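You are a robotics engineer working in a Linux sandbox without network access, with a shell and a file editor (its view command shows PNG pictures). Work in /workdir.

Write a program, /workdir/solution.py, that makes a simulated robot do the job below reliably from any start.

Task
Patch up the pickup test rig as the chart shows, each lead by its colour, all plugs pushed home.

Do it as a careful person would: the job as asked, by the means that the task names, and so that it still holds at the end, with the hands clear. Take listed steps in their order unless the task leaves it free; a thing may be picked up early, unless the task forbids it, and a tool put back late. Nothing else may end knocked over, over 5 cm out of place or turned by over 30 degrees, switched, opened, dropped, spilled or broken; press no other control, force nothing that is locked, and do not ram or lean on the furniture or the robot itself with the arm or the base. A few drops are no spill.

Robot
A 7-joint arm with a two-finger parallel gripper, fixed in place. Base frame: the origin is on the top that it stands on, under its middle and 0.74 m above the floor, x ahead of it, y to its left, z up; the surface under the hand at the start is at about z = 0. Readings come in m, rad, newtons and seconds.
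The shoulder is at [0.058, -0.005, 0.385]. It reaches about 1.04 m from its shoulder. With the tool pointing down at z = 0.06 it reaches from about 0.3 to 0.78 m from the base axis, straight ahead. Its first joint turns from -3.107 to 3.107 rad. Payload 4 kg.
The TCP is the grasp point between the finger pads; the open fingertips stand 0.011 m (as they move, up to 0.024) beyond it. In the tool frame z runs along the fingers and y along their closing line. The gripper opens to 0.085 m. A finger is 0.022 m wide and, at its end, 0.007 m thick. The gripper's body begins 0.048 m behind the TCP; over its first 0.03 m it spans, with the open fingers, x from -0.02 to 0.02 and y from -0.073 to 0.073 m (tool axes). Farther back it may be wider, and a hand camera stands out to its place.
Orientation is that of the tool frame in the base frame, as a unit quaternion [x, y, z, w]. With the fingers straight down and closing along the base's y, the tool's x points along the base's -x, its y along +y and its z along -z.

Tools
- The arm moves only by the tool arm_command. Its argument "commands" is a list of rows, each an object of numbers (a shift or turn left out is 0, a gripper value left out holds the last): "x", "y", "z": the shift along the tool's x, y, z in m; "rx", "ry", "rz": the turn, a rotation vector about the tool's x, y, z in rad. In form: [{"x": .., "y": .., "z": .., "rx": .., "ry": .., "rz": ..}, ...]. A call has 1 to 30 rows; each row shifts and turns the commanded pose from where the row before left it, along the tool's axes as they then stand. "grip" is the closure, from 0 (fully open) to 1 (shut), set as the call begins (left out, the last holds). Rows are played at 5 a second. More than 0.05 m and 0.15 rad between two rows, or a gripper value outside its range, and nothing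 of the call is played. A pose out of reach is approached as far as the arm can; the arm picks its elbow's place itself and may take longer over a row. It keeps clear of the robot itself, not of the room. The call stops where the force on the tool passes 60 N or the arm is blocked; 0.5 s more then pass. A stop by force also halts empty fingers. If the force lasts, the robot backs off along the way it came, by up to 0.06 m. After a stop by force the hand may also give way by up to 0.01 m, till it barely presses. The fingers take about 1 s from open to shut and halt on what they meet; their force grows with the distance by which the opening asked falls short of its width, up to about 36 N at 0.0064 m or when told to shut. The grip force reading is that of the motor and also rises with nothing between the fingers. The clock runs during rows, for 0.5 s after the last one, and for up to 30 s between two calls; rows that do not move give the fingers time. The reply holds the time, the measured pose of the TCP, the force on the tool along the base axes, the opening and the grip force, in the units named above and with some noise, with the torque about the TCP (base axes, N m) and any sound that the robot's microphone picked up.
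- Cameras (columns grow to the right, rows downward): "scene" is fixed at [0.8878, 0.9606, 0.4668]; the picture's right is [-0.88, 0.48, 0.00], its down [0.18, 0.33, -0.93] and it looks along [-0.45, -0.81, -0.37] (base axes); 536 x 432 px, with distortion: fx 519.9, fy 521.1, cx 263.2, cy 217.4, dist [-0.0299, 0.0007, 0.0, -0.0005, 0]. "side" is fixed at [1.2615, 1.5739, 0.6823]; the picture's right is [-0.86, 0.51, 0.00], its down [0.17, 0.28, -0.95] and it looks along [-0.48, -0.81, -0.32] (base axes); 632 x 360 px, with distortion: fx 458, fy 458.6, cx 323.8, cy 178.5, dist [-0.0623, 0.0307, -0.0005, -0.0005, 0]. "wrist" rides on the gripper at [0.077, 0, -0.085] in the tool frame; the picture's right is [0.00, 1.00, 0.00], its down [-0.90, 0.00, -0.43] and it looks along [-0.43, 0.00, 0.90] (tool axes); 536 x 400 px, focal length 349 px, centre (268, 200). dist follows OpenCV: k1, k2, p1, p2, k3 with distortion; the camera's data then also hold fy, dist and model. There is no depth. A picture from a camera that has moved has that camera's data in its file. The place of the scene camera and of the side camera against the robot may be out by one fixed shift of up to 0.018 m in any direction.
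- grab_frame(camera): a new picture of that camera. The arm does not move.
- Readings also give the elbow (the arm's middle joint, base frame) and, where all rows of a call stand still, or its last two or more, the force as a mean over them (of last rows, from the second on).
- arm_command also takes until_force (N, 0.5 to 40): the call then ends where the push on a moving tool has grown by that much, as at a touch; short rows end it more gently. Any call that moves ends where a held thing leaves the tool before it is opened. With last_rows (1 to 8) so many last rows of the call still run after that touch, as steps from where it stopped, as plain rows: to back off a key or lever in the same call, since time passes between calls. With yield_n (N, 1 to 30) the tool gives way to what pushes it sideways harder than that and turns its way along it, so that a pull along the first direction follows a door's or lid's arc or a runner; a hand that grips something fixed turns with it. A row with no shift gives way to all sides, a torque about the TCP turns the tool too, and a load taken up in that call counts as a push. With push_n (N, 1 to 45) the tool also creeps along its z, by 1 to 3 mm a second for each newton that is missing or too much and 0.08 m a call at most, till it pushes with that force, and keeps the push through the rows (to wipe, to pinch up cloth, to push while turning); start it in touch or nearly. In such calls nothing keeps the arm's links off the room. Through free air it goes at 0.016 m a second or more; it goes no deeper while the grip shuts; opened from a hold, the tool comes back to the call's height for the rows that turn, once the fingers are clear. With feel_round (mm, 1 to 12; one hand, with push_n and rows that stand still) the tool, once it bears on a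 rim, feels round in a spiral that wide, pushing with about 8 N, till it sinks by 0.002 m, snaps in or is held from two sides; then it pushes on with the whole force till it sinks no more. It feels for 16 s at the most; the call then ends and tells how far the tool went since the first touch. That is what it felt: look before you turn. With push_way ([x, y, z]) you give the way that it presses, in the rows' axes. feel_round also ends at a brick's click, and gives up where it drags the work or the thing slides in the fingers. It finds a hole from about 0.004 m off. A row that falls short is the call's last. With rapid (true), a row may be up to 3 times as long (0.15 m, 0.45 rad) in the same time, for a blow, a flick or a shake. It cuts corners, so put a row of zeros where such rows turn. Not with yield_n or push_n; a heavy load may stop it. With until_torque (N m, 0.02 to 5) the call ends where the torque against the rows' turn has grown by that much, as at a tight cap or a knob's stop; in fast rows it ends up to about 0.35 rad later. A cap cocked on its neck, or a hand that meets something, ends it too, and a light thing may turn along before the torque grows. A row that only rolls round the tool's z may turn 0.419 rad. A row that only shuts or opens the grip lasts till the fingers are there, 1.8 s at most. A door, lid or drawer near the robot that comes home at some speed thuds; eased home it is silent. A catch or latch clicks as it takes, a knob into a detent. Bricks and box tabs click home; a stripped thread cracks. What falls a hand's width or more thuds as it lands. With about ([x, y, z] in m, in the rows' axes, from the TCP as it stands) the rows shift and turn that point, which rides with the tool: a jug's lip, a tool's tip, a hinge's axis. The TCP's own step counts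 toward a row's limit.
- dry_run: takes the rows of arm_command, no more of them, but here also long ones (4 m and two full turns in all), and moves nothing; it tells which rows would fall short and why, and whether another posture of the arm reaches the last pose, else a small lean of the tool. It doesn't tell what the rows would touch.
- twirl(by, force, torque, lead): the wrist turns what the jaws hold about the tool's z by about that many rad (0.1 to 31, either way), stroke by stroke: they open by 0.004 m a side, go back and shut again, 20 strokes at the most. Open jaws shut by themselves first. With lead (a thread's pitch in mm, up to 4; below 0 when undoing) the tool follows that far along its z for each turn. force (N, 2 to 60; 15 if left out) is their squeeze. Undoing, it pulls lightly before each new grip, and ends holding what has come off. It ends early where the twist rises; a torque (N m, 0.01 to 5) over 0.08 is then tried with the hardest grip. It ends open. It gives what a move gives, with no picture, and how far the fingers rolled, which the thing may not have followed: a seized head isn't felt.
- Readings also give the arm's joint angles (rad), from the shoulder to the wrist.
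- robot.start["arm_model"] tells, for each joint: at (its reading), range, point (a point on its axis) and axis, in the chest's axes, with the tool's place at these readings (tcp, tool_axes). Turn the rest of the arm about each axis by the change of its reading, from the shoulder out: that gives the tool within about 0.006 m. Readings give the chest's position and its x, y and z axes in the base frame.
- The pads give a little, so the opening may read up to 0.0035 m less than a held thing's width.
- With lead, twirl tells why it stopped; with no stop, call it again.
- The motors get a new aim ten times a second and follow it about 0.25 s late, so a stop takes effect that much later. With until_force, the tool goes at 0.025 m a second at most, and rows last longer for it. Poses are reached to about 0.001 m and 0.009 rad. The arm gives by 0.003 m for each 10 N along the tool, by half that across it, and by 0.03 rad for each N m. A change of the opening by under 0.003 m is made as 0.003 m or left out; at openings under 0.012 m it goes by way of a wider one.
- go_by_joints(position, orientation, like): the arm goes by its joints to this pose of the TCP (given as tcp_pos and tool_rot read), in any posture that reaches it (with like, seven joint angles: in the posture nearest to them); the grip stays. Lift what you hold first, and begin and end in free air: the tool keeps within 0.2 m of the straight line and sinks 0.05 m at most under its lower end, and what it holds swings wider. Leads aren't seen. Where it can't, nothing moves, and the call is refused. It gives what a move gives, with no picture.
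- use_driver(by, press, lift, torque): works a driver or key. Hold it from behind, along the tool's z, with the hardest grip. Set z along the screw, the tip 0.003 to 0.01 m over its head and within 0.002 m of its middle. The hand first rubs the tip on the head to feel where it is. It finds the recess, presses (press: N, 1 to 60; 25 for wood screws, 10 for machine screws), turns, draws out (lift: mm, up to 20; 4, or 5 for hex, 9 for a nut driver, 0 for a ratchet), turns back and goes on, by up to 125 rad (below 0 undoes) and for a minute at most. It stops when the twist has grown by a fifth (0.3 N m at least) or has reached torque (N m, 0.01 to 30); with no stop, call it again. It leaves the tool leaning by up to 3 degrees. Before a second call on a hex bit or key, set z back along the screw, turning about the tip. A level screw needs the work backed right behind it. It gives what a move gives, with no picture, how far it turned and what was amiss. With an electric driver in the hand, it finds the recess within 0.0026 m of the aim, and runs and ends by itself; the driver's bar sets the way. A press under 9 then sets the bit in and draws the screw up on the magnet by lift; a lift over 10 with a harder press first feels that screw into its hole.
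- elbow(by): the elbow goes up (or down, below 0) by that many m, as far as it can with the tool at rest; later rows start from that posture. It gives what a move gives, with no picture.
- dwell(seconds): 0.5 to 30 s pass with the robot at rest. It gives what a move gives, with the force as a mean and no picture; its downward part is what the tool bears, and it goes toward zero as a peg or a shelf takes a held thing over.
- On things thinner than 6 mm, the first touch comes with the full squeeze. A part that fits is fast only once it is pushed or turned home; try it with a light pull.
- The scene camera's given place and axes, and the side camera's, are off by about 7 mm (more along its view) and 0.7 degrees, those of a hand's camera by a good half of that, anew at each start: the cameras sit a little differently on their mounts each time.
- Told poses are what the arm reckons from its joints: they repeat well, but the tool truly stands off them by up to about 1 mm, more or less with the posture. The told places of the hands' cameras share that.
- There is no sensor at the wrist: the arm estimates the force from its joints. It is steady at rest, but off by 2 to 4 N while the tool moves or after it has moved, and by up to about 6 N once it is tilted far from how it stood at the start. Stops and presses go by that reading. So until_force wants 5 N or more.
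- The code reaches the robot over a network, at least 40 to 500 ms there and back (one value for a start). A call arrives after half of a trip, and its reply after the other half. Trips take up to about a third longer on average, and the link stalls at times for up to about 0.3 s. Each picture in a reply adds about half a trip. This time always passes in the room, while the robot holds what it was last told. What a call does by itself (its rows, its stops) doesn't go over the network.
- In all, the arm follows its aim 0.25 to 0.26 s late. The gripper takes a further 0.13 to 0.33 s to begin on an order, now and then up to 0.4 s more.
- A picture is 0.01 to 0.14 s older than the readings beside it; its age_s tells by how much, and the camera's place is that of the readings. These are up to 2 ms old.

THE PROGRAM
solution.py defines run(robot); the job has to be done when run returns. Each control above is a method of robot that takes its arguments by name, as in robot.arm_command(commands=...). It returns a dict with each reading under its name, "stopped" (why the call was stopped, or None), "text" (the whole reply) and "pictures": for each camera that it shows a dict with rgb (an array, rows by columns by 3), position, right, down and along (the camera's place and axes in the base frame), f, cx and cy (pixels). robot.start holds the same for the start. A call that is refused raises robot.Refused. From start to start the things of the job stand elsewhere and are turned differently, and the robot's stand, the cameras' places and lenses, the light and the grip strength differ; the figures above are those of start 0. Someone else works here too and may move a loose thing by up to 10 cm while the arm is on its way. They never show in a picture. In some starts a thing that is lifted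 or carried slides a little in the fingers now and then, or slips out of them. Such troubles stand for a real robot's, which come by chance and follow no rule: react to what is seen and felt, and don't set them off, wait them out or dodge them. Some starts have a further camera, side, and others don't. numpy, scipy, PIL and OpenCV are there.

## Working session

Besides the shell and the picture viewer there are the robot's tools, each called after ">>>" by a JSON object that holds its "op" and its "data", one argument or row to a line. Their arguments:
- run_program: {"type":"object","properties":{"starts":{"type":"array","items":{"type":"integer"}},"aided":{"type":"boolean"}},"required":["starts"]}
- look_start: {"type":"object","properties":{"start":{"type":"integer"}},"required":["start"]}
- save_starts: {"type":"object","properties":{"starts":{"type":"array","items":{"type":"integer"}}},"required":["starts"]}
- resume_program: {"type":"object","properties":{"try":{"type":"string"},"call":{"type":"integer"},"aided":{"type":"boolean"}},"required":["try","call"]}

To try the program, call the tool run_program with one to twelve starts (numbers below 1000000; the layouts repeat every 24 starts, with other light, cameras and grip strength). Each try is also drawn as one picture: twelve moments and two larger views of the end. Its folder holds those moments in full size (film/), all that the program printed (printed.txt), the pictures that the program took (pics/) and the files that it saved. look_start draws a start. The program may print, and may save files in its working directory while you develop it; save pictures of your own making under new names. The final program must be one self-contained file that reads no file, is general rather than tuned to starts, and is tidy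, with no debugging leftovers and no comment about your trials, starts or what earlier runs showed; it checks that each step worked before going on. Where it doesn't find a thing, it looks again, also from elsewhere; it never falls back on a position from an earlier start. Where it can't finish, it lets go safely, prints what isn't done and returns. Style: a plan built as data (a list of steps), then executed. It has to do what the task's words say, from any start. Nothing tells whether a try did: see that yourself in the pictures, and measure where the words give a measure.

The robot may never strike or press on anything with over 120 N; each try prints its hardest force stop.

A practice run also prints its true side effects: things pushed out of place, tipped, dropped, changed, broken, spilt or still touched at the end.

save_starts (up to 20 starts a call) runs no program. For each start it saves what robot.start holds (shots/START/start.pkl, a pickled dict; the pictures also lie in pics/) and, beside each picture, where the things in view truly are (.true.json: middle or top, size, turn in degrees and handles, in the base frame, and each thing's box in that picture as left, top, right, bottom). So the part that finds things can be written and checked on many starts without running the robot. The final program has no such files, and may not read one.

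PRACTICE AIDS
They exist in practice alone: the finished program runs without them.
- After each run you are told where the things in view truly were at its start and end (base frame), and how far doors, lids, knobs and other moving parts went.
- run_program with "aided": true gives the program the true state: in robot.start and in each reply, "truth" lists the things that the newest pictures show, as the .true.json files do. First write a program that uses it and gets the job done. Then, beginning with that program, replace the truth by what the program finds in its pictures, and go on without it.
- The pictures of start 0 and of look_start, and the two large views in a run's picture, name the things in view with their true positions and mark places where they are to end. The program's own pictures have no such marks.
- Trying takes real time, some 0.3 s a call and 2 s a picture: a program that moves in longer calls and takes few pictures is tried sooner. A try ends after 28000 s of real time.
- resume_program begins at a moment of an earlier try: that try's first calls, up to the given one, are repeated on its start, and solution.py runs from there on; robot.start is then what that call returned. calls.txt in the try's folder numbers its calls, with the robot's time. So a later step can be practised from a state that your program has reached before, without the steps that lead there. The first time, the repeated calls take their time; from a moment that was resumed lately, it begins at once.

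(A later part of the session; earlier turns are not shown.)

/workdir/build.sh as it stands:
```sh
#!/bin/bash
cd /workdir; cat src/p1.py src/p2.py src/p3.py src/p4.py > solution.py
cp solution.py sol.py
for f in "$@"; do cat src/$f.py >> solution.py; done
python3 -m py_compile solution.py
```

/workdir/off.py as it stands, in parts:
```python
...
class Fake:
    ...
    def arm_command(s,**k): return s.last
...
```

View /workdir/tmp/m.png

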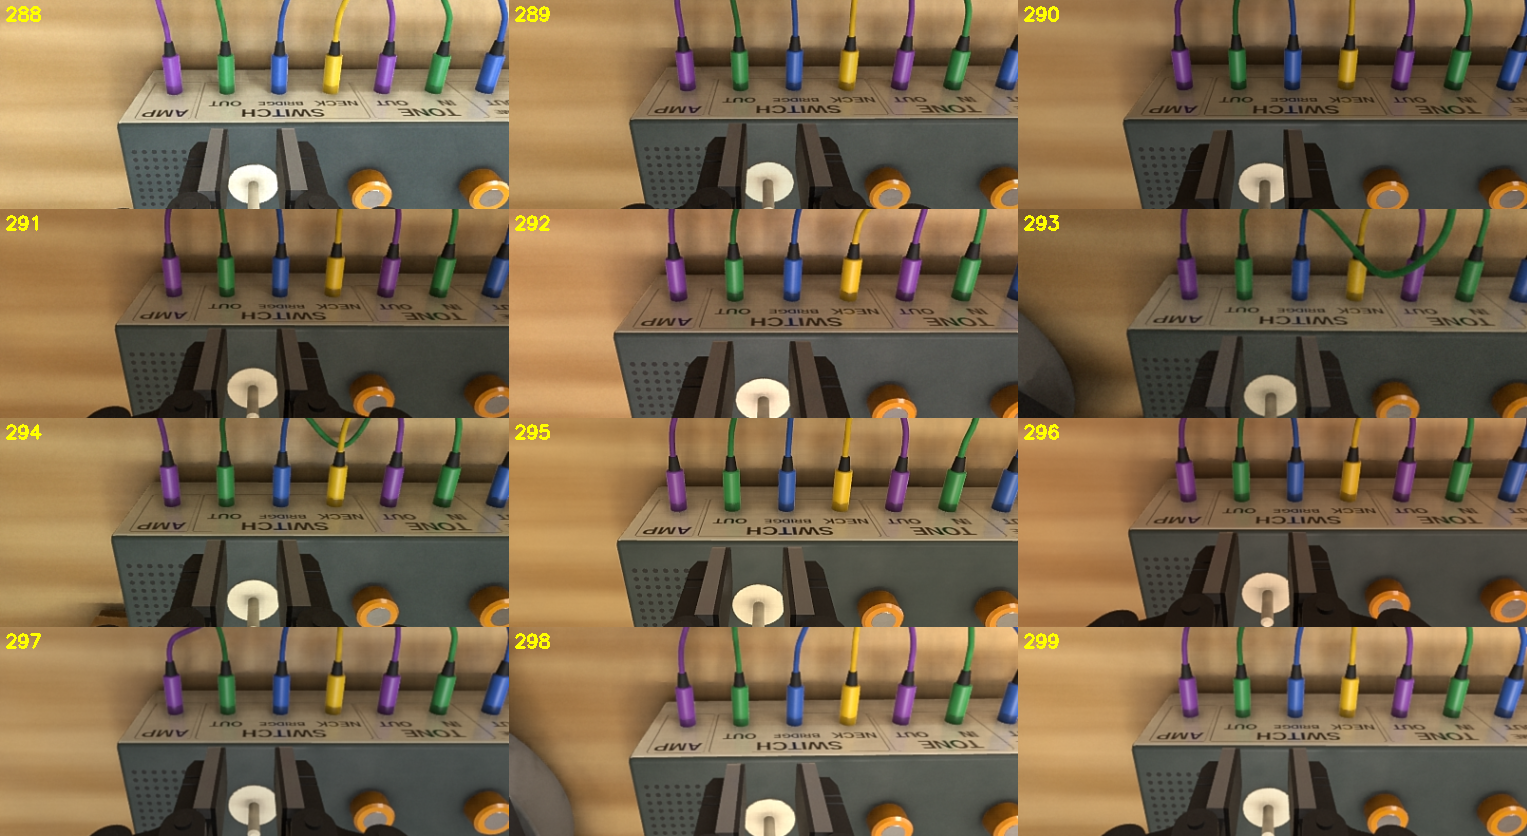

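>>> {"op": "run_program", "data": {
  "starts": [300,301,302,303,304,305,306,307,308,309,310,311]
}}

```text
start 300: the program ran to its end; ended at 966 s after 475 calls; force stops 0; side effects: none; picture: runs/030_start300/film.png
truly, at the start (base frame, m): white patch lead middle [0.651, 0.208, 0.003]; white plug middle [0.556, 0.189, 0.006], turned 140.0 degrees; white plug middle [0.572, 0.152, 0.006], turned 137.0 degrees; red patch lead middle [0.181, 0.285, 0.003]; red plug middle [0.252, 0.35, 0.006], turned -164.0 degrees; red plug middle [0.273, 0.316, 0.006], turned 139.0 degrees; yellow patch lead middle [0.714, 0.227, 0.005]; yellow plug middle [0.635, 0.289, 0.005], turned -117.0 degrees; yellow plug middle [0.622, 0.245, 0.006], turned -112.0 degrees; blue patch lead middle [0.173, 0.158, 0.003]; blue plug middle [0.27, 0.171, 0.006], turned 106.0 degrees; blue plug middle [0.266, 0.131, 0.006], turned -108.0 degrees; green patch lead middle [0.738, 0.22, 0.005]; green plug middle [0.643, 0.192, 0.006], turned 85.0 degrees; green plug middle [0.668, 0.16, 0.005], turned 117.0 degrees; purple patch lead middle [0.099, 0.206, 0.003]
truly, at the end (base frame, m): white patch lead middle [0.611, 0.193, 0.035]; white plug middle [0.633, 0.115, 0.042], turned 1.0 degrees; white plug middle [0.561, 0.117, 0.042], turned 179.0 degrees; red patch lead middle [0.544, 0.204, 0.022]; red plug middle [0.597, 0.115, 0.042], turned -29.0 degrees; red plug middle [0.489, 0.115, 0.042], turned 178.0 degrees; yellow patch lead middle [0.439, 0.192, 0.022]; yellow plug middle [0.525, 0.115, 0.042], turned -2.0 degrees; yellow plug middle [0.345, 0.115, 0.042], turned -178.0 degrees; blue patch lead middle [0.382, 0.2, 0.02]; blue plug middle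 [0.453, 0.115, 0.042], turned 179.0 degrees; blue plug middle [0.309, 0.115, 0.042], turned 176.0 degrees; green patch lead middle [0.349, 0.2, 0.023]; green plug middle [0.273, 0.115, 0.042], turned -1.0 degrees; green plug middle [0.417, 0.115, 0.042], turned -179.0 degrees; purple patch lead middle [0.31, 0.199, 0.024]
plug_in green 1 - the arm was stopped: the arm was blocked; the commanded pose is now the measured one
plug_in green 1 - the arm was stopped: the arm was blocked; the commanded pose is now the measured one
plug_in green 1 - something lies in the fingers' way
All leads are plugged in.

start 301: the program ran to its end; ended at 1191 s after 457 calls; force stops 0; side effects: none; picture: runs/030_start301/film.png
truly, at the start (base frame, m): white patch lead middle [0.21, 0.244, 0.003]; white plug middle [0.139, 0.179, 0.006], turned 154.0 degrees; white plug middle [0.171, 0.156, 0.006], turned -48.0 degrees; red patch lead middle [0.177, -0.364, 0.003]; red plug middle [0.134, -0.277, 0.006], turned -61.0 degrees; red plug middle [0.173, -0.268, 0.006], turned -147.0 degrees; yellow patch lead middle [0.262, 0.272, 0.004]; yellow plug middle [0.242, 0.173, 0.006], turned 176.0 degrees; yellow plug middle [0.287, 0.18, 0.005], turned -179.0 degrees; blue patch lead middle [0.25, -0.335, 0.003]; blue plug middle [0.225, -0.241, 0.006], turned -159.0 degrees; blue plug middle [0.265, -0.239, 0.006], turned -7.0 degrees; green patch lead middle [0.426, 0.369, 0.003]; green plug middle [0.393, 0.278, 0.006], turned -165.0 degrees; green plug middle [0.433, 0.273, 0.006], turned -135.0 degrees; purple patch lead middle [0.415, -0.421, 0.003]
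truly, at the end (base frame, m): white patch lead middle [0.307, 0.119, 0.03]; white plug middle [0.335, 0.183, 0.042], turned -90.0 degrees; white plug middle [0.335, 0.111, 0.042], turned -90.0 degrees; red patch lead middle [0.269, 0.075, 0.023]; red plug middle [0.335, 0.039, 0.042], turned 94.0 degrees; red plug middle [0.335, 0.147, 0.042], turned 93.0 degrees; yellow patch lead middle [0.262, -0.015, 0.028]; yellow plug middle [0.335, 0.075, 0.042], turned -93.0 degrees; yellow plug middle [0.335, -0.105, 0.042], turned -84.0 degrees; blue patch lead middle [0.249, -0.067, 0.022]; blue plug middle [0.335, 0.003, 0.042], turned 93.0 degrees; blue plug middle [0.335, -0.141, 0.042], turned 93.0 degrees; green patch lead middle [0.25, -0.105, 0.021]; green plug middle [0.335, -0.177, 0.042], turned -47.0 degrees; green plug middle [0.335, -0.033, 0.042], turned -85.0 degrees; purple patch lead middle [0.257, -0.134, 0.021]
plug_in red 2 - no clear way leads there
All leads are plugged in.

start 302: the program ran to its end; ended at 928 s after 406 calls; force stops 0; side effects: none; picture: runs/030_start302/film.png
truly, at the start (base frame, m): white patch lead middle [0.153, 0.207, 0.003]; white plug middle [0.153, 0.11, 0.006], turned -145.0 degrees; white plug middle [0.192, 0.118, 0.006], turned -115.0 degrees; red patch lead middle [0.201, -0.324, 0.004]; red plug middle [0.162, -0.236, 0.005], turned 11.0 degrees; red plug middle [0.201, -0.228, 0.005], turned 10.0 degrees; yellow patch lead middle [0.255, 0.28, 0.003]; yellow plug middle [0.211, 0.194, 0.006], turned -54.0 degrees; yellow plug middle [0.248, 0.183, 0.006], turned -174.0 degrees; blue patch lead middle [0.241, -0.363, 0.003]; blue plug middle [0.244, -0.266, 0.006], turned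 83.0 degrees; blue plug middle [0.282, -0.275, 0.006], turned -20.0 degrees; green patch lead middle [0.279, 0.346, 0.004]; green plug middle [0.256, 0.25, 0.005], turned 174.0 degrees; green plug middle [0.295, 0.252, 0.005], turned 179.0 degrees; purple patch lead middle [0.365, -0.419, 0.003]
truly, at the end (base frame, m): white patch lead middle [0.245, 0.151, 0.023]; white plug middle [0.335, 0.111, 0.042], turned -90.0 degrees; white plug middle [0.335, 0.183, 0.042], turned 90.0 degrees; red patch lead middle [0.246, 0.103, 0.037]; red plug middle [0.335, 0.147, 0.042], turned -93.0 degrees; red plug middle [0.335, 0.039, 0.042], turned 85.0 degrees; yellow patch lead middle [0.26, -0.016, 0.028]; yellow plug middle [0.335, 0.075, 0.042], turned 103.0 degrees; yellow plug middle [0.335, -0.105, 0.042], turned -90.0 degrees; blue patch lead middle [0.27, -0.056, 0.018]; blue plug middle [0.335, -0.141, 0.042], turned -90.0 degrees; blue plug middle [0.335, 0.003, 0.042], turned -88.0 degrees; green patch lead middle [0.271, -0.093, 0.02]; green plug middle [0.335, -0.033, 0.042], turned 92.0 degrees; green plug middle [0.335, -0.177, 0.042], turned -89.0 degrees; purple patch lead middle [0.266, -0.125, 0.023]
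All leads are plugged in.

start 303: the program ran to its end; ended at 719 s after 353 calls; force stops 0; side effects: none; picture: runs/030_start303/film.png
truly, at the start (base frame, m): white patch lead middle [0.822, 0.291, 0.003]; white plug middle [0.725, 0.284, 0.006], turned 131.0 degrees; white plug middle [0.736, 0.245, 0.006], turned -85.0 degrees; red patch lead middle [0.228, 0.183, 0.003]; red plug middle [0.306, 0.24, 0.006], turned 174.0 degrees; red plug middle [0.322, 0.204, 0.006], turned 146.0 degrees; yellow patch lead middle [0.691, 0.211, 0.002]; yellow plug middle [0.592, 0.202, 0.006], turned 124.0 degrees; yellow plug middle [0.611, 0.167, 0.006], turned 165.0 degrees; blue patch lead middle [0.158, 0.351, 0.003]; blue plug middle [0.254, 0.342, 0.006], turned 91.0 degrees; blue plug middle [0.243, 0.304, 0.006], turned -118.0 degrees; green patch lead middle [0.835, 0.099, 0.003]; green plug middle [0.738, 0.095, 0.006], turned 128.0 degrees; green plug middle [0.748, 0.056, 0.006], turned 158.0 degrees; purple patch lead middle [0.135, 0.156, 0.003]
truly, at the end (base frame, m): white patch lead middle [0.599, 0.205, 0.021]; white plug middle [0.561, 0.115, 0.042], turned -2.0 degrees; white plug middle [0.633, 0.115, 0.042], turned 179.0 degrees; red patch lead middle [0.545, 0.204, 0.023]; red plug middle [0.597, 0.115, 0.042], turned 0.0 degrees; red plug middle [0.489, 0.115, 0.042], turned 176.0 degrees; yellow patch lead middle [0.446, 0.182, 0.02]; yellow plug middle [0.525, 0.115, 0.042], turned 180.0 degrees; yellow plug middle [0.345, 0.115, 0.042], turned -160.0 degrees; blue patch lead middle [0.382, 0.2, 0.019]; blue plug middle [0.453, 0.115, 0.042], turned 2.0 degrees; blue plug middle [0.309, 0.115, 0.042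], turned 178.0 degrees; green patch lead middle [0.332, 0.19, 0.027]; green plug middle [0.417, 0.115, 0.042], turned -176.0 degrees; green plug middle [0.273, 0.115, 0.042], turned 180.0 degrees; purple patch lead middle [0.311, 0.2, 0.021]
All leads are plugged in.

start 304: the program ran to its end; ended at 786 s after 348 calls; force stops 0; side effects: none; picture: runs/030_start304/film.png
truly, at the start (base frame, m): white patch lead middle [0.472, 0.485, 0.003]; white plug middle [0.403, 0.416, 0.006], turned 170.0 degrees; white plug middle [0.437, 0.394, 0.006], turned -160.0 degrees; red patch lead middle [0.18, 0.137, 0.003]; red plug middle [0.202, 0.231, 0.006], turned -100.0 degrees; red plug middle [0.238, 0.214, 0.006], turned 174.0 degrees; yellow patch lead middle [0.651, 0.407, 0.003]; yellow plug middle [0.557, 0.383, 0.006], turned 167.0 degrees; yellow plug middle [0.574, 0.347, 0.006], turned 146.0 degrees; blue patch lead middle [0.289, -0.069, 0.002]; blue plug middle [0.286, 0.027, 0.006], turned 179.0 degrees; blue plug middle [0.326, 0.022, 0.006], turned -12.0 degrees; green patch lead middle [0.752, 0.41, 0.003]; green plug middle [0.695, 0.332, 0.006], turned 179.0 degrees; green plug middle [0.731, 0.315, 0.006], turned -151.0 degrees; purple patch lead middle [0.221, -0.169, 0.003]
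truly, at the end (base frame, m): white patch lead middle [0.563, 0.286, 0.021]; white plug middle [0.649, 0.246, 0.042], turned -124.0 degrees; white plug middle [0.598, 0.195, 0.042], turned -135.0 degrees; red patch lead middle [0.525, 0.247, 0.022]; red plug middle [0.547, 0.144, 0.042], turned 49.0 degrees; red plug middle [0.624, 0.221, 0.042], turned 49.0 degrees; yellow patch lead middle [0.453, 0.162, 0.02]; yellow plug middle [0.445, 0.042, 0.042], turned 38.0 degrees; yellow plug middle [0.573, 0.17, 0.042], turned -131.0 degrees; blue patch lead middle [0.411, 0.116, 0.019]; blue plug middle [0.42, 0.017, 0.042], turned 46.0 degrees; blue plug middle [0.522, 0.119, 0.042], turned 71.0 degrees; green patch lead middle [0.39, 0.095, 0.023]; green plug middle [0.496, 0.093, 0.042], turned -134.0 degrees; green plug middle [0.394, -0.009, 0.042], turned -131.0 degrees; purple patch lead middle [0.362, 0.054, 0.03]
All leads are plugged in.

start 305: the program ran to its end; ended at 764 s after 362 calls; force stops 0; side effects: none; picture: runs/030_start305/film.png
truly, at the start (base frame, m): white patch lead middle [0.679, 0.462, 0.003]; white plug middle [0.583, 0.458, 0.006], turned 127.0 degrees; white plug middle [0.592, 0.419, 0.006], turned 151.0 degrees; red patch lead middle [0.185, 0.1, 0.003]; red plug middle [0.235, 0.182, 0.006], turned -119.0 degrees; red plug middle [0.264, 0.155, 0.006], turned 155.0 degrees; yellow patch lead middle [0.71, 0.403, 0.003]; yellow plug middle [0.621, 0.364, 0.006], turned 176.0 degrees; yellow plug middle [0.645, 0.332, 0.006], turned 159.0 degrees; blue patch lead middle [0.209, -0.066, 0.003]; blue plug middle [0.262, 0.015, 0.006], turned 153.0 degrees; blue plug middle [0.29, -0.013, 0.006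], turned -56.0 degrees; green patch lead middle [0.81, 0.385, 0.003]; green plug middle [0.73, 0.33, 0.006], turned 160.0 degrees; green plug middle [0.759, 0.303, 0.006], turned -170.0 degrees; purple patch lead middle [0.237, -0.161, 0.003]
truly, at the end (base frame, m): white patch lead middle [0.561, 0.285, 0.02]; white plug middle [0.598, 0.195, 0.042], turned 45.0 degrees; white plug middle [0.649, 0.246, 0.042], turned 39.0 degrees; red patch lead middle [0.524, 0.247, 0.023]; red plug middle [0.624, 0.221, 0.042], turned -148.0 degrees; red plug middle [0.547, 0.144, 0.042], turned -136.0 degrees; yellow patch lead middle [0.454, 0.162, 0.019]; yellow plug middle [0.445, 0.042, 0.042], turned 40.0 degrees; yellow plug middle [0.573, 0.17, 0.042], turned 39.0 degrees; blue patch lead middle [0.429, 0.123, 0.023]; blue plug middle [0.42, 0.017, 0.042], turned 52.0 degrees; blue plug middle [0.522, 0.119, 0.042], turned -160.0 degrees; green patch lead middle [0.387, 0.09, 0.025]; green plug middle [0.496, 0.093, 0.042], turned 24.0 degrees; green plug middle [0.394, -0.009, 0.042], turned -130.0 degrees; purple patch lead middle [0.362, 0.078, 0.021]
All leads are plugged in.

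start 306: the program ran to its end; ended at 1510 s after 652 calls; force stops 0; side effects: none; picture: runs/030_start306/film.png
truly, at the start (base frame, m): white patch lead middle [0.169, 0.157, 0.003]; white plug middle [0.155, 0.061, 0.006], turned -153.0 degrees; white plug middle [0.195, 0.064, 0.006], turned -123.0 degrees; red patch lead middle [0.121, -0.386, 0.003]; red plug middle [0.159, -0.298, 0.006], turned -111.0 degrees; red plug middle [0.192, -0.321, 0.006], turned 163.0 degrees; yellow patch lead middle [0.261, 0.264, 0.003]; yellow plug middle [0.251, 0.168, 0.006], turned -123.0 degrees; yellow plug middle [0.291, 0.172, 0.006], turned -144.0 degrees; blue patch lead middle [0.266, -0.504, 0.003]; blue plug middle [0.23, -0.414, 0.006], turned -152.0 degrees; blue plug middle [0.269, -0.407, 0.006], turned -1.0 degrees; green patch lead middle [0.428, 0.283, 0.003]; green plug middle [0.395, 0.192, 0.006], turned -165.0 degrees; green plug middle [0.434, 0.186, 0.006], turned -135.0 degrees; purple patch lead middle [0.381, -0.516, 0.003]
truly, at the end (base frame, m): white patch lead middle [0.246, 0.046, 0.025]; white plug middle [0.335, 0.011, 0.042], turned -90.0 degrees; white plug middle [0.335, 0.083, 0.042], turned -89.0 degrees; red patch lead middle [0.258, 0.005, 0.031]; red plug middle [0.335, 0.047, 0.042], turned 93.0 degrees; red plug middle [0.335, -0.061, 0.042], turned -92.0 degrees; yellow patch lead middle [0.273, -0.109, 0.02]; yellow plug middle [0.335, -0.025, 0.042], turned 88.0 degrees; yellow plug middle [0.335, -0.205, 0.042], turned 86.0 degrees; blue patch lead middle [0.274, -0.156, 0.034]; blue plug middle [0.335, -0.097, 0.042], turned 89.0 degrees; blue plug middle [0.335, -0.241, 0.042], turned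 105.0 degrees; green patch lead middle [0.25, -0.204, 0.021]; green plug middle [0.335, -0.277, 0.042], turned 82.0 degrees; green plug middle [0.335, -0.133, 0.042], turned 89.0 degrees; purple patch lead middle [0.265, -0.229, 0.019]
plug_in blue 2 - no clear way leads there
All leads are plugged in.

start 307: the program ran to its end; ended at 1050 s after 439 calls; force stops 0; side effects: none; picture: runs/030_start307/film.png
truly, at the start (base frame, m): white patch lead middle [0.253, 0.259, 0.009]; white plug middle [0.267, 0.166, 0.005], turned -164.0 degrees; white plug middle [0.306, 0.176, 0.006], turned -164.0 degrees; red patch lead middle [0.332, -0.203, 0.002]; red plug middle [0.278, -0.127, 0.006], turned -12.0 degrees; red plug middle [0.312, -0.106, 0.006], turned -143.0 degrees; yellow patch lead middle [0.302, 0.344, 0.003]; yellow plug middle [0.231, 0.277, 0.006], turned 156.0 degrees; yellow plug middle [0.264, 0.255, 0.006], turned 168.0 degrees; green patch lead middle [0.446, 0.447, 0.003]; green plug middle [0.412, 0.357, 0.006], turned -166.0 degrees; green plug middle [0.451, 0.35, 0.006], turned -136.0 degrees; purple patch lead middle [0.473, -0.334, 0.003]; purple plug middle [0.457, -0.238, 0.006], turned -126.0 degrees; patch chart middle [0.594, -0.032, 0.183], turned -90.0 degrees
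truly, at the end (base frame, m): white patch lead middle [0.257, 0.169, 0.022]; white plug middle [0.335, 0.161, 0.042], turned -90.0 degrees; white plug middle [0.335, 0.233, 0.042], turned -89.0 degrees; red patch lead middle [0.247, 0.151, 0.021]; red plug middle [0.335, 0.197, 0.042], turned -92.0 degrees; red plug middle [0.335, 0.089, 0.042], turned -97.0 degrees; yellow patch lead middle [0.264, 0.033, 0.028]; yellow plug middle [0.335, 0.125, 0.042], turned -81.0 degrees; yellow plug middle [0.335, -0.055, 0.042], turned 89.0 degrees; blue patch lead middle [0.276, -0.028, 0.03]; blue plug middle [0.335, 0.053, 0.042], turned -168.0 degrees; blue plug middle [0.335, -0.091, 0.042], turned -92.0 degrees; green patch lead middle [0.308, -0.065, 0.064]; green plug middle [0.335, -0.127, 0.042], turned -87.0 degrees; green plug middle [0.335, 0.017, 0.042], turned -92.0 degrees; purple patch lead middle [0.273, -0.076, 0.027]
All leads are plugged in.

start 308: the program ran to its end; ended at 920 s after 347 calls; force stops 0; side effects: none; picture: runs/030_start308/film.png
truly, at the start (base frame, m): white patch lead middle [0.615, 0.328, 0.003]; white plug middle [0.524, 0.295, 0.006], turned 146.0 degrees; white plug middle [0.544, 0.261, 0.006], turned 162.0 degrees; red patch lead middle [0.336, -0.105, 0.003]; red plug middle [0.358, -0.011, 0.006], turned -130.0 degrees; red plug middle [0.394, -0.028, 0.006], turned 174.0 degrees; yellow patch lead middle [0.633, 0.256, 0.003]; yellow plug middle [0.571, 0.181, 0.006], turned -160.0 degrees; yellow plug middle [0.607, 0.163, 0.006], turned -169.0 degrees; blue patch lead middle [0.224, -0.163, 0.003]; blue plug middle [0.259, -0.072, 0.006], turned 168.0 degrees; blue plug middle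 [0.293, -0.094, 0.006], turned -46.0 degrees; green patch lead middle [0.773, 0.308, 0.003]; green plug middle [0.705, 0.239, 0.006], turned 171.0 degrees; green plug middle [0.739, 0.217, 0.006], turned -159.0 degrees; purple patch lead middle [0.219, -0.263, 0.003]
truly, at the end (base frame, m): white patch lead middle [0.567, 0.217, 0.019]; white plug middle [0.649, 0.175, 0.042], turned -131.0 degrees; white plug middle [0.598, 0.125, 0.042], turned -128.0 degrees; red patch lead middle [0.525, 0.176, 0.02]; red plug middle [0.624, 0.15, 0.042], turned 179.0 degrees; red plug middle [0.547, 0.074, 0.042], turned -138.0 degrees; yellow patch lead middle [0.467, 0.084, 0.017]; yellow plug middle [0.573, 0.099, 0.042], turned -132.0 degrees; yellow plug middle [0.445, -0.028, 0.042], turned -127.0 degrees; blue patch lead middle [0.412, 0.041, 0.018]; blue plug middle [0.42, -0.054, 0.042], turned 51.0 degrees; blue plug middle [0.522, 0.048, 0.042], turned -141.0 degrees; green patch lead middle [0.394, 0.027, 0.024]; green plug middle [0.496, 0.023, 0.042], turned -125.0 degrees; green plug middle [0.394, -0.079, 0.042], turned -127.0 degrees; purple patch lead middle [0.365, -0.014, 0.024]
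All leads are plugged in.

start 309: the program ran to its end; ended at 831 s after 378 calls; force stops 0; side effects: none; picture: runs/030_start309/film.png
truly, at the start (base frame, m): white patch lead middle [0.54, 0.429, 0.003]; white plug middle [0.447, 0.403, 0.006], turned 140.0 degrees; white plug middle [0.465, 0.367, 0.006], turned 171.0 degrees; red patch lead middle [0.164, 0.125, 0.003]; red plug middle [0.21, 0.21, 0.006], turned -115.0 degrees; red plug middle [0.24, 0.184, 0.006], turned 158.0 degrees; yellow patch lead middle [0.636, 0.373, 0.003]; yellow plug middle [0.556, 0.317, 0.006], turned -172.0 degrees; yellow plug middle [0.585, 0.29, 0.006], turned 166.0 degrees; blue patch lead middle [0.199, -0.005, 0.003]; blue plug middle [0.283, 0.043, 0.006], turned 126.0 degrees; blue plug middle [0.295, 0.005, 0.006], turned -83.0 degrees; green patch lead middle [0.824, 0.363, 0.003]; green plug middle [0.778, 0.278, 0.006], turned -174.0 degrees; green plug middle [0.816, 0.267, 0.006], turned -143.0 degrees; purple patch lead middle [0.277, -0.236, 0.003]
truly, at the end (base frame, m): white patch lead middle [0.564, 0.288, 0.023]; white plug middle [0.649, 0.246, 0.042], turned -124.0 degrees; white plug middle [0.598, 0.195, 0.042], turned -127.0 degrees; red patch lead middle [0.518, 0.229, 0.026]; red plug middle [0.547, 0.144, 0.042], turned 45.0 degrees; red plug middle [0.624, 0.22, 0.042], turned -138.0 degrees; yellow patch lead middle [0.464, 0.154, 0.017]; yellow plug middle [0.573, 0.17, 0.042], turned -126.0 degrees; yellow plug middle [0.445, 0.042, 0.042], turned -130.0 degrees; blue patch lead middle [0.411, 0.128, 0.02]; blue plug middle [0.522, 0.119, 0.042], turned -159.0 degrees; blue plug middle [0.42, 0.017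, 0.042], turned -137.0 degrees; green patch lead middle [0.395, 0.092, 0.024]; green plug middle [0.496, 0.093, 0.042], turned -135.0 degrees; green plug middle [0.394, -0.009, 0.042], turned -134.0 degrees; purple patch lead middle [0.361, 0.078, 0.021]
All leads are plugged in.

start 310: the program ran to its end; ended at 756 s after 352 calls; force stops 0; side effects: none; picture: runs/030_start310/film.png
truly, at the start (base frame, m): white patch lead middle [0.545, 0.427, 0.003]; white plug middle [0.461, 0.38, 0.006], turned 155.0 degrees; white plug middle [0.487, 0.35, 0.006], turned -175.0 degrees; red patch lead middle [0.196, 0.113, 0.003]; red plug middle [0.274, 0.171, 0.006], turned -140.0 degrees; red plug middle [0.291, 0.135, 0.006], turned 134.0 degrees; yellow patch lead middle [0.663, 0.354, 0.003]; yellow plug middle [0.584, 0.298, 0.006], turned -172.0 degrees; yellow plug middle [0.614, 0.271, 0.006], turned 167.0 degrees; blue patch lead middle [0.288, -0.015, 0.003]; blue plug middle [0.321, 0.077, 0.006], turned 166.0 degrees; blue plug middle [0.355, 0.056, 0.006], turned -42.0 degrees; green patch lead middle [0.83, 0.354, 0.003]; green plug middle [0.74, 0.319, 0.006], turned 146.0 degrees; green plug middle [0.762, 0.286, 0.006], turned 176.0 degrees; purple patch lead middle [0.262, -0.235, 0.003]
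truly, at the end (base frame, m): white patch lead middle [0.567, 0.287, 0.02]; white plug middle [0.649, 0.246, 0.042], turned -124.0 degrees; white plug middle [0.598, 0.195, 0.042], turned -130.0 degrees; red patch lead middle [0.524, 0.246, 0.021]; red plug middle [0.624, 0.221, 0.042], turned 56.0 degrees; red plug middle [0.547, 0.144, 0.042], turned -137.0 degrees; yellow patch lead middle [0.46, 0.157, 0.018]; yellow plug middle [0.573, 0.17, 0.042], turned -106.0 degrees; yellow plug middle [0.445, 0.042, 0.042], turned -131.0 degrees; blue patch lead middle [0.411, 0.111, 0.019]; blue plug middle [0.42, 0.017, 0.042], turned 51.0 degrees; blue plug middle [0.522, 0.119, 0.042], turned -155.0 degrees; green patch lead middle [0.387, 0.089, 0.028]; green plug middle [0.496, 0.093, 0.042], turned -131.0 degrees; green plug middle [0.394, -0.009, 0.042], turned -135.0 degrees; purple patch lead middle [0.364, 0.08, 0.02]
All leads are plugged in.

start 311: the program ran to its end; ended at 2309 s after 420 calls; force stops 0; side effects: none; picture: runs/030_start311/film.png
truly, at the start (base frame, m): white patch lead middle [0.313, -0.048, 0.002]; white plug middle [0.272, -0.093, 0.006], turned 114.0 degrees; white plug middle [0.283, -0.131, 0.006], turned -87.0 degrees; red patch lead middle [0.0, -0.357, 0.003]; red plug middle [0.047, -0.273, 0.006], turned -120.0 degrees; yellow patch lead middle [0.381, 0.069, 0.003]; yellow plug middle [0.331, -0.015, 0.006], turned 165.0 degrees; yellow plug middle [0.369, -0.028, 0.006], turned -113.0 degrees; blue patch lead middle [-0.025, -0.416, 0.004]; blue plug middle [0.045, -0.349, 0.006], turned -53.0 degrees; blue plug middle [0.067, -0.382, 0.005], turned -59.0 degrees; green patch lead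 middle [0.531, 0.046, 0.003]; green plug middle [0.456, -0.014, 0.006], turned 164.0 degrees; green plug middle [0.487, -0.04, 0.006], turned -166.0 degrees; purple patch lead middle [-0.05, -0.52, 0.003]; purple plug middle [0.0, -0.438, 0.006], turned -58.0 degrees
truly, at the end (base frame, m): white patch lead middle [0.267, -0.073, 0.012]; white plug middle [0.366, -0.107, 0.042], turned -121.0 degrees; white plug middle [0.28, 0.023, 0.006], turned -73.0 degrees; red patch lead middle [0.0, -0.357, 0.003]; red plug middle [0.047, -0.273, 0.006], turned -120.0 degrees; yellow patch lead middle [0.381, 0.069, 0.003]; yellow plug middle [0.331, -0.015, 0.006], turned 166.0 degrees; yellow plug middle [0.369, -0.028, 0.006], turned -113.0 degrees; blue patch lead middle [-0.025, -0.416, 0.004]; blue plug middle [0.045, -0.349, 0.006], turned -53.0 degrees; blue plug middle [0.067, -0.382, 0.005], turned -59.0 degrees; green patch lead middle [0.531, 0.046, 0.003]; green plug middle [0.456, -0.014, 0.006], turned 164.0 degrees; green plug middle [0.487, -0.04, 0.006], turned -166.0 degrees; purple patch lead middle [-0.05, -0.52, 0.003]; purple plug middle [0.0, -0.438, 0.006], turned -58.0 degrees
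ere
inspect - no clear way leads there
inspect - no clear way leads there
inspect - no clear way leads there
plug_in white 2 - no clear way leads there
plug_in white 2 - no clear way leads there
plug_in white 2 - no clear way leads there
plug_in white 2 - no clear way leads there
plug_in red 1 - no clear way leads there
plug_in red 1 - no clear way leads there
plug_in red 1 - no clear way leads there
plug_in red 1 - no clear way leads there
plug_in red 2 - the lead has been tried too often
plug_in red 2 - the lead has been tried too often
plug_in red 2 - the lead has been tried too often
plug_in red 2 - the lead has been tried too often
plug_in blue 1 - no clear way leads there
plug_in blue 1 - no clear way leads there
plug_in blue 1 - no clear way leads there
plug_in blue 1 - no clear way leads there
plug_in blue 2 - the lead has been tried too often
plug_in blue 2 - the lead has been tried too often
plug_in blue 2 - the lead has been tried too often
plug_in blue 2 - the lead has been tried too often
plug_in purple 1 - no clear way leads there
plug_in purple 1 - no clear way leads there
plug_in purple 1 - no clear way leads there
plug_in purple 1 - no clear way leads there
plug_in purple 2 - the lead has been tried too often
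plug_in purple 2 - the lead has been tried too often
plug_in purple 2 - the lead has been tried too often
plug_in purple 2 - the lead has been tried too often
plug_in yellow 1 - no clear way leads there
plug_in yellow 1 - no clear way leads there
plug_in yellow 1 - no clear way leads there
plug_in yellow 1 - no clear way leads there
plug_in yellow 2 - the lead has been tried too often
plug_in yellow 2 - the lead has been tried too often
plug_in yellow 2 - the lead has been tried too often
plug_in yellow 2 - the lead has been tried too often
plug_in green 1 - no clear way leads there
plug_in green 1 - no clear way leads there
plug_in green 1 - no clear way leads there
plug_in green 1 - no clear way leads there
plug_in green 2 - the lead has been tried too often
plug_in green 2 - the lead has been tried too often
plug_in green 2 - the lead has been tried too often
plug_in green 2 - the lead has been tried too often
inspect - no clear way leads there
inspect - no clear way leads there
inspect - no clear way leads there
inspect - no clear way leads there
retire - no clear way leads there
retire - no clear way leads there
retire - no clear way leads there
retire - no clear way leads there
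Not done: white, red, yellow, blue, green, purple.
```

```bash
cd /workdir && head -12 runs/030_start311/printed.txt && wc -l runs/030_start311/calls.txt && sed -n 1,100p runs/030_start311/calls.txt | cut -c1-220
```

```text
plug_in white 2 - no clear way leads there
plug_in white 2 - no clear way leads there
plug_in white 2 - no clear way leads there
plug_in white 2 - no clear way leads there
plug_in red 1 - no clear way leads there
plug_in red 1 - no clear way leads there
plug_in red 1 - no clear way leads there
plug_in red 1 - no clear way leads there
plug_in red 2 - no clear way leads there
plug_in red 2 - no clear way leads there
plug_in red 2 - no clear way leads there
plug_in red 2 - no clear way leads there
420 runs/030_start311/calls.txt
1 0.1 s grab_frame
2 0.2 s grab_frame
3 0.4 s grab_frame
4 7.5 s arm_command
5 10.3 s go_by_joints
6 10.4 s grab_frame
7 15.5 s go_by_joints
8 15.6 s grab_frame
9 20.9 s go_by_joints
10 23.5 s go_by_joints
11 23.6 s grab_frame
12 26.5 s go_by_joints
13 28.8 s go_by_joints
14 31.0 s go_by_joints
15 32.7 s go_by_joints
16 32.8 s grab_frame
17 34.7 s go_by_joints
18 38.0 s go_by_joints
19 38.1 s grab_frame
20 42.2 s go_by_joints
21 42.3 s grab_frame
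22 49.1 s go_by_joints
23 49.3 s grab_frame
24 53.4 s go_by_joints
25 56.7 s go_by_joints
26 60.0 s go_by_joints
27 63.4 s go_by_joints
28 65.7 s go_by_joints
29 65.8 s grab_frame
30 70.0 s go_by_joints
31 73.0 s go_by_joints
32 76.3 s go_by_joints
33 79.3 s go_by_joints
34 79.4 s grab_frame
35 83.5 s arm_command
36 86.7 s go_by_joints
37 89.8 s go_by_joints
38 92.9 s go_by_joints
39 94.9 s go_by_joints
40 95.0 s grab_frame
41 98.5 s arm_command
42 101.8 s arm_command
43 103.4 s arm_command
44 105.4 s arm_command
45 105.5 s grab_frame
46 109.8 s go_by_joints
47 114.8 s go_by_joints
48 116.2 s go_by_joints
49 117.7 s go_by_joints
50 119.3 s go_by_joints
51 121.1 s go_by_joints
52 126.7 s go_by_joints
53 128.5 s arm_command
54 128.6 s grab_frame
55 129.7 s arm_command
56 133.6 s arm_command
57 137.5 s arm_command
58 138.3 s arm_command
59 139.6 s arm_command
60 141.4 s arm_command
61 141.5 s grab_frame
62 168.4 s arm_command
63 169.8 s arm_command
64 191.1 s arm_command
65 212.5 s arm_command
66 227.2 s arm_command
67 229.1 s arm_command
68 260.5 s arm_command
69 275.7 s arm_command
70 277.1 s arm_command
71 279.9 s arm_command
72 293.5 s arm_command
73 301.0 s arm_command
74 302.4 s arm_command
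75 311.0 s arm_command
76 318.2 s arm_command
77 319.4 s arm_command
78 327.7 s arm_command
79 335.0 s arm_command
80 336.4 s arm_command
81 348.0 s arm_command
82 359.4 s arm_command
83 360.8 s arm_command
84 369.1 s arm_command
85 376.0 s arm_command
86 377.4 s arm_command
87 386.2 s arm_command
88 393.6 s arm_command
89 394.9 s arm_command
90 403.7 s arm_command
91 410.9 s arm_command
92 412.3 s arm_command
93 415.5 s arm_command
94 446.7 s arm_command
95 461.5 s arm_command
96 462.9 s arm_command
97 467.3 s arm_command
98 478.3 s arm_command
99 485.3 s arm_command
100 486.7 s arm_command
```

View /workdir/runs/030_start311/film.png

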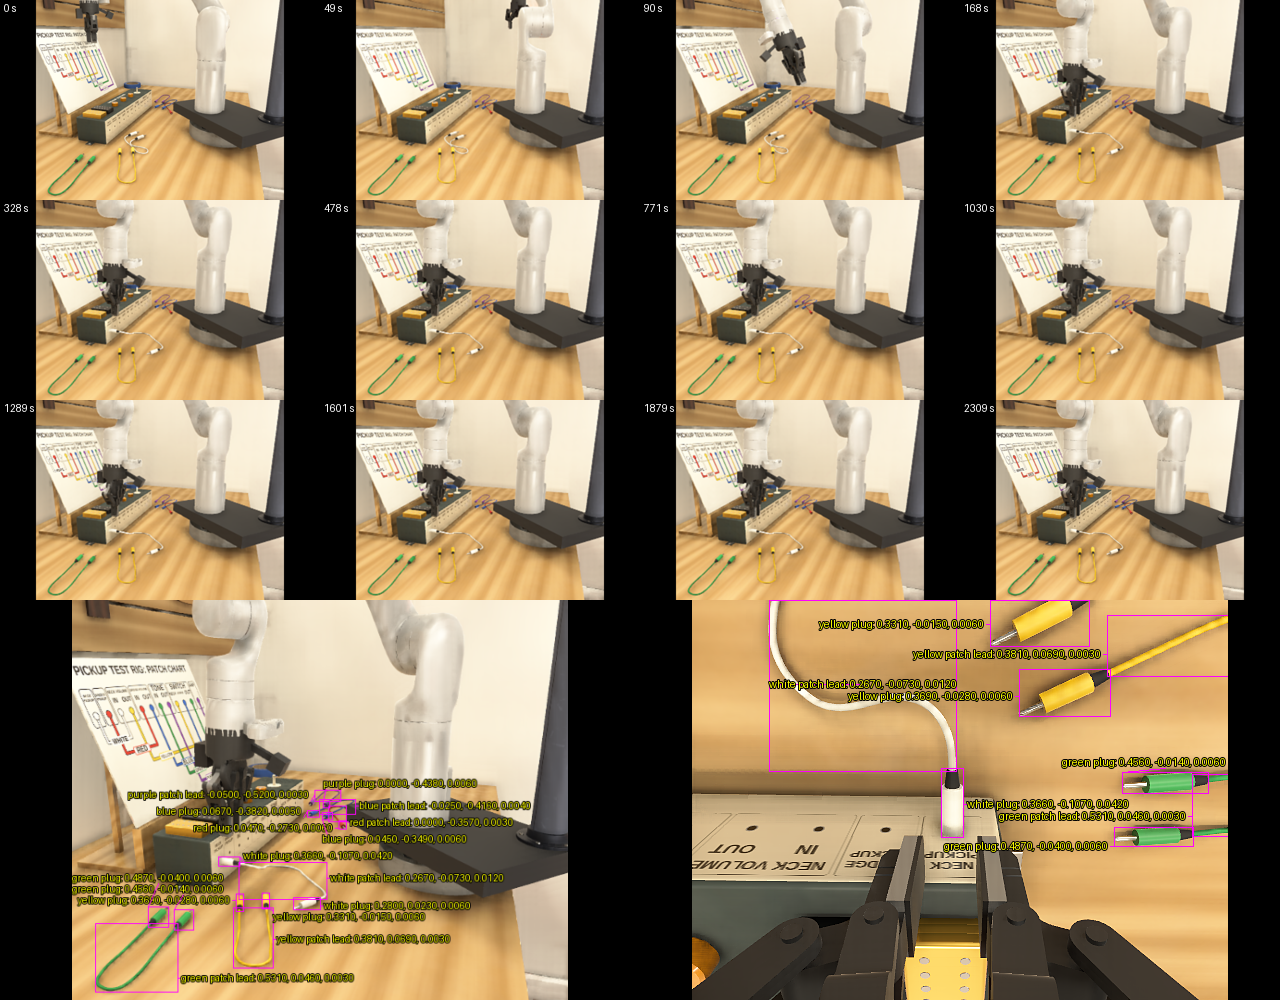

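```bash
cd /workdir && cat src/dev.py && ls src && ls runs/030_start311/pics | head -40 && cat runs/030_start311/pics/061_wrist.json
```

```text
# ================================================================ development aids
import pickle, time as _time, os as _os, traceback as _tb, sys as _sys
_log = open("log.txt", "w"); _T0 = _time.time(); _N = [0]; _J = [None]; _D = [0]
np.set_printoptions(precision=4, suppress=True, linewidth=200)
def log(*a): print(*a, file=_log, flush=True)
def _loc(p):
    j = _J[0]
    return np.round(j.rig.local(p) if j.rig is not None else p, 4).tolist()
class Spy:
    def __init__(s, r): s.r = r; s.start = r.start; s.Refused = r.Refused; s.n = 0
    def __getattr__(s, name):
        def f(**k):
            s.n += 1
            if _J[0].arm.reply.get("t", 0) > 2200: log("TIME CAP"); raise SystemExit
            try: r = getattr(s.r, name)(**k)
            except s.r.Refused as e:
                log("    #%d REFUSED" % s.n, name, str(e)[:300], np.round(k.get("position", []), 3), np.round(k.get("like", []), 2)); raise
            if name == "grab_frame" and k["camera"] != "wrist": pass
            elif name == "grab_frame":
                d = dict(r["pictures"][k["camera"]]); d.pop("rgb"); j = _J[0]
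                d["width"] = j.arm.width(); d["mount"] = j.mount; d["truth"] = r.get("truth"); d["wood"] = j.wood
                d["rig"] = None if j.rig is None else (j.rig.origin[0], j.rig.origin[1], j.rig.yaw, dict(j.rig.filled))
                d["held"] = None if j.held is None else (j.held.plug.colour, j.held.tip.copy(), j.held.way.copy())
                fr = _sys._getframe(); names = []
                while fr: names.append(fr.f_code.co_name); fr = fr.f_back
                d["by"] = [n for n in names if hasattr(Job, n) and n not in ("picture", "view", "frame")][:2]
                pickle.dump(d, open("p%03d.pkl" % s.n, "wb")); log("    #%d picture" % s.n, d["by"])
            elif name == "dry_run":
                if r.get("would fall short"): log("    #%d dry:" % s.n, r["would fall short"][:200])
            else:
                log("    #%d t=%.0f n=%d adz=%s F=%s w=%.4f q=%s %s %s" % (s.n, r["t"], len(k.get("commands", [])), _loc(r["tcp_pos"]), r["contact_force"], r["gripper_width"], np.round(r["joint angles"], 1).tolist(), (r["stopped"] or "")[:110], r.get("heard", "")))
            return r
        return f
_init = Job.__init__
def _init2(self, robot): _J[0] = self; _init(self, Spy(robot))
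Job.__init__ = _init2
def _fmt(x):
    if isinstance(x, Grasp): return "G(%s at %s yaw %.2f tilt %.2f lean %s op %.3f hold %.2f cost %.2f tip %s)" % (x.plug.colour, _loc(x.plug.middle), wrap(bearing(x.plug.way) - _J[0].rig.yaw), np.arctan2(x.way[2], abs(x.way[0])), np.round(x.pose[4:], 2), x.opening, x.hold, x.cost, np.round(x.tip, 4)) + ("" if x.direct else " INDIRECT") + (" CORD" if x.plug.radius < 0.004 else "")
    if isinstance(x, np.ndarray): return str(np.round(x, 4).tolist()) if x.size < 8 else "arr"
    if isinstance(x, dict) and len(x) and not isinstance(next(iter(x)), str): return " ".join("%s:%s" % (k, _fmt(v)) for k, v in x.items())
    if isinstance(x, (tuple, list)): return "(" + ", ".join(map(_fmt, x[:6])) + ")"
    if isinstance(x, (float, np.floating)): return "%.4f" % x
    if isinstance(x, (Picture, Rig, Table)) or callable(x) or hasattr(x, "gi_frame"): return "_"
    return str(x)[:140]
def _wrap(owner, name, enter=True):
    f = getattr(owner, name, None) if owner else globals().get(name)
    if f is None: return
    def g(*a, **k):
        args = _fmt(a[1:] if owner else a)
        if enter: log(" " * _D[0] + ">", name, args)
        _D[0] += 1
        try: r = f(*a, **k)
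        except Trouble as t: _D[0] -= 1; log(" " * _D[0] + "!", name, t); raise
        except Exception: log(_tb.format_exc()); raise
        _D[0] -= 1
        if r is not None or not enter: log(" " * _D[0] + "=", name, "" if enter else args, _fmt(r))
        return r
    setattr(owner, name, g) if owner else globals().__setitem__(name, g)
for _n in "locate_rig measure_rig read_chart survey plug_in close_in search take drag_out hang lay_towards_socket swing_to_socket insert push_home let_go recover unplug take_at_socket put_down lower look_round inspect check_seats retire".split(): _wrap(Job, _n)
for _n in "pin_at touch_down seat_in lay".split(): _wrap(Job, _n, False)
for _n in "find_rig fit_socket_row chart_middle read_chart order_of_leads".split(): _wrap(None, _n, False)
_corr = Grasp.correct
def _corr2(self, picture):
    t, w = self.tip.copy(), self.way.copy(); _corr(self, picture)
    log(" " * _D[0] + "= correct d=%s tip=%s tilt %.3f -> %.3f" % (np.round((self.tip - t) * 1e3, 1), np.round(self.tip * 1e3, 1), np.arctan2(w[2], -w[0]), np.arctan2(self.way[2], -self.way[0])))
Grasp.correct = _corr2
_cal = calibrate
def calibrate(s, rig):
    r = _cal(s, rig); log("  = calibrate", ["%d:%d-%d" % (len(x[1]), min(x[1], default=-1), max(x[1], default=-1)) for x in s], np.round(r[0] * 1e3, 1), "%.2f" % r[1], rig.origin[:2], "%.4f" % rig.yaw); return r
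_run = run
def run(robot):
    _run(robot); log("END real %.0f" % (_time.time() - _T0))
dev.py
p1.py
p2.py
p3.py
p4.py
x1.py
x2.py
x3.py
x4.py
x5.py
xr.py
000_scene.json
000_scene.png
000_side.json
000_side.png
000_wrist.json
000_wrist.png
001_wrist.json
001_wrist.png
002_scene.json
002_scene.png
003_side.json
003_side.png
007_wrist.json
007_wrist.png
010_wrist.json
010_wrist.png
014_wrist.json
014_wrist.png
021_wrist.json
021_wrist.png
025_wrist.json
025_wrist.png
027_wrist.json
027_wrist.png
030_wrist.json
030_wrist.png
038_wrist.json
038_wrist.png
045_wrist.json
045_wrist.png
054_wrist.json
054_wrist.png
060_wrist.json
060_wrist.png
072_wrist.json
072_wrist.png
081_wrist.json
081_wrist.pngcat: runs/030_start311/pics/061_wrist.json: No such file or directory
```

```bash
cd /workdir && ./build.sh dev && sed -i 's/> 2200: log("TIME CAP")/> 175: log("TIME CAP")/' solution.py && grep -c "> 175" solution.py; cat lg.sh; ls runs/030_start311/pics | tail -5
```

```text
1
#!/bin/bash
# lg.sh run [from-call to-call] : compact log
f=$(ls -d /workdir/runs/$1 | tail -1)/log.txt
if [ -z "$2" ]; then grep -v -E '^ +#[0-9]+ (t=|picture)' $f | grep -v difficulty | cut -c1-${W:-190}; 
else awk -v a=$2 -v b=$3 '{ if (match($0,/#[0-9]+/)) n=substr($0,RSTART+1,RLENGTH-1)+0; if (n>=a && n<=b) print }' $f | sed 's/: the push on the tool grew by as much as was asked.*/ TOUCH/; s/stopped in row/stop/' | cut -c1-${W:-190}; fi
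060_wrist.png
072_wrist.json
072_wrist.png
081_wrist.json
081_wrist.png
```

>>> {"op": "run_program", "data": {
  "starts": [311]
}}

```text
start 311: the program ran to its end; ended at 181 s after 73 calls; force stops 0; side effects: none; picture: runs/031_start311/film.png
truly, at the start (base frame, m): white patch lead middle [0.313, -0.048, 0.002]; white plug middle [0.272, -0.093, 0.006], turned 114.0 degrees; white plug middle [0.283, -0.131, 0.006], turned -87.0 degrees; red patch lead middle [0.0, -0.357, 0.003]; red plug middle [0.047, -0.273, 0.006], turned -120.0 degrees; yellow patch lead middle [0.381, 0.069, 0.003]; yellow plug middle [0.331, -0.015, 0.006], turned 165.0 degrees; yellow plug middle [0.369, -0.028, 0.006], turned -113.0 degrees; blue patch lead middle [-0.025, -0.416, 0.004]; blue plug middle [0.045, -0.349, 0.006], turned -53.0 degrees; blue plug middle [0.067, -0.382, 0.005], turned -59.0 degrees; green patch lead middle [0.531, 0.046, 0.003]; green plug middle [0.456, -0.014, 0.006], turned 164.0 degrees; green plug middle [0.487, -0.04, 0.006], turned -166.0 degrees; purple patch lead middle [-0.05, -0.52, 0.003]; purple plug middle [0.0, -0.438, 0.006], turned -58.0 degrees
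truly, at the end (base frame, m): white patch lead middle [0.314, -0.049, 0.003]; white plug middle [0.271, -0.093, 0.006], turned 113.0 degrees; white plug middle [0.283, -0.131, 0.006], turned -81.0 degrees; red patch lead middle [0.0, -0.357, 0.003]; red plug middle [0.047, -0.273, 0.006], turned -120.0 degrees; yellow patch lead middle [0.018, -0.29, 0.013]; yellow plug middle [0.163, -0.311, 0.042], turned 46.0 degrees; yellow plug middle [-0.142, -0.272, 0.006], turned -90.0 degrees; blue patch lead middle [-0.025, -0.416, 0.004]; blue plug middle [0.045, -0.349, 0.006], turned -53.0 degrees; blue plug middle [0.067, -0.382, 0.005], turned -59.0 degrees; green patch lead middle [0.531, 0.046, 0.003]; green plug middle [0.456, -0.014, 0.006], turned 164.0 degrees; green plug middle [0.487, -0.04, 0.006], turned -166.0 degrees; purple patch lead middle [-0.05, -0.52, 0.003]; purple plug middle [0.0, -0.438, 0.006], turned -58.0 degrees
```

```bash
cd /workdir && grep REFUSED runs/031_start311/log.txt | cut -c1-330 | head -8; grep "= calibrate" runs/031_start311/log.txt | tail -1
cat > src/x6.py <<'EOF'

def run(robot):
    s = robot.start
    np.set_printoptions(precision=4, suppress=True, linewidth=200)
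    print({k: s[k] for k in s if k not in ("pictures", "text", "arm_model")})
    r = robot.arm_command(commands=[{"x": 0.0}])
    print({k: r[k] for k in r if k not in ("pictures", "text", "arm_model")})
EOF
./build.sh x6
```

```text
  = calibrate ['11:0-10', '3:1-3', '5:6-11', '12:0-11'] [ 2.1  0.9 -1.3 -3.1  2.9 -7.1] 0.30 [ 0.2349 -0.2568] 5.4983
```

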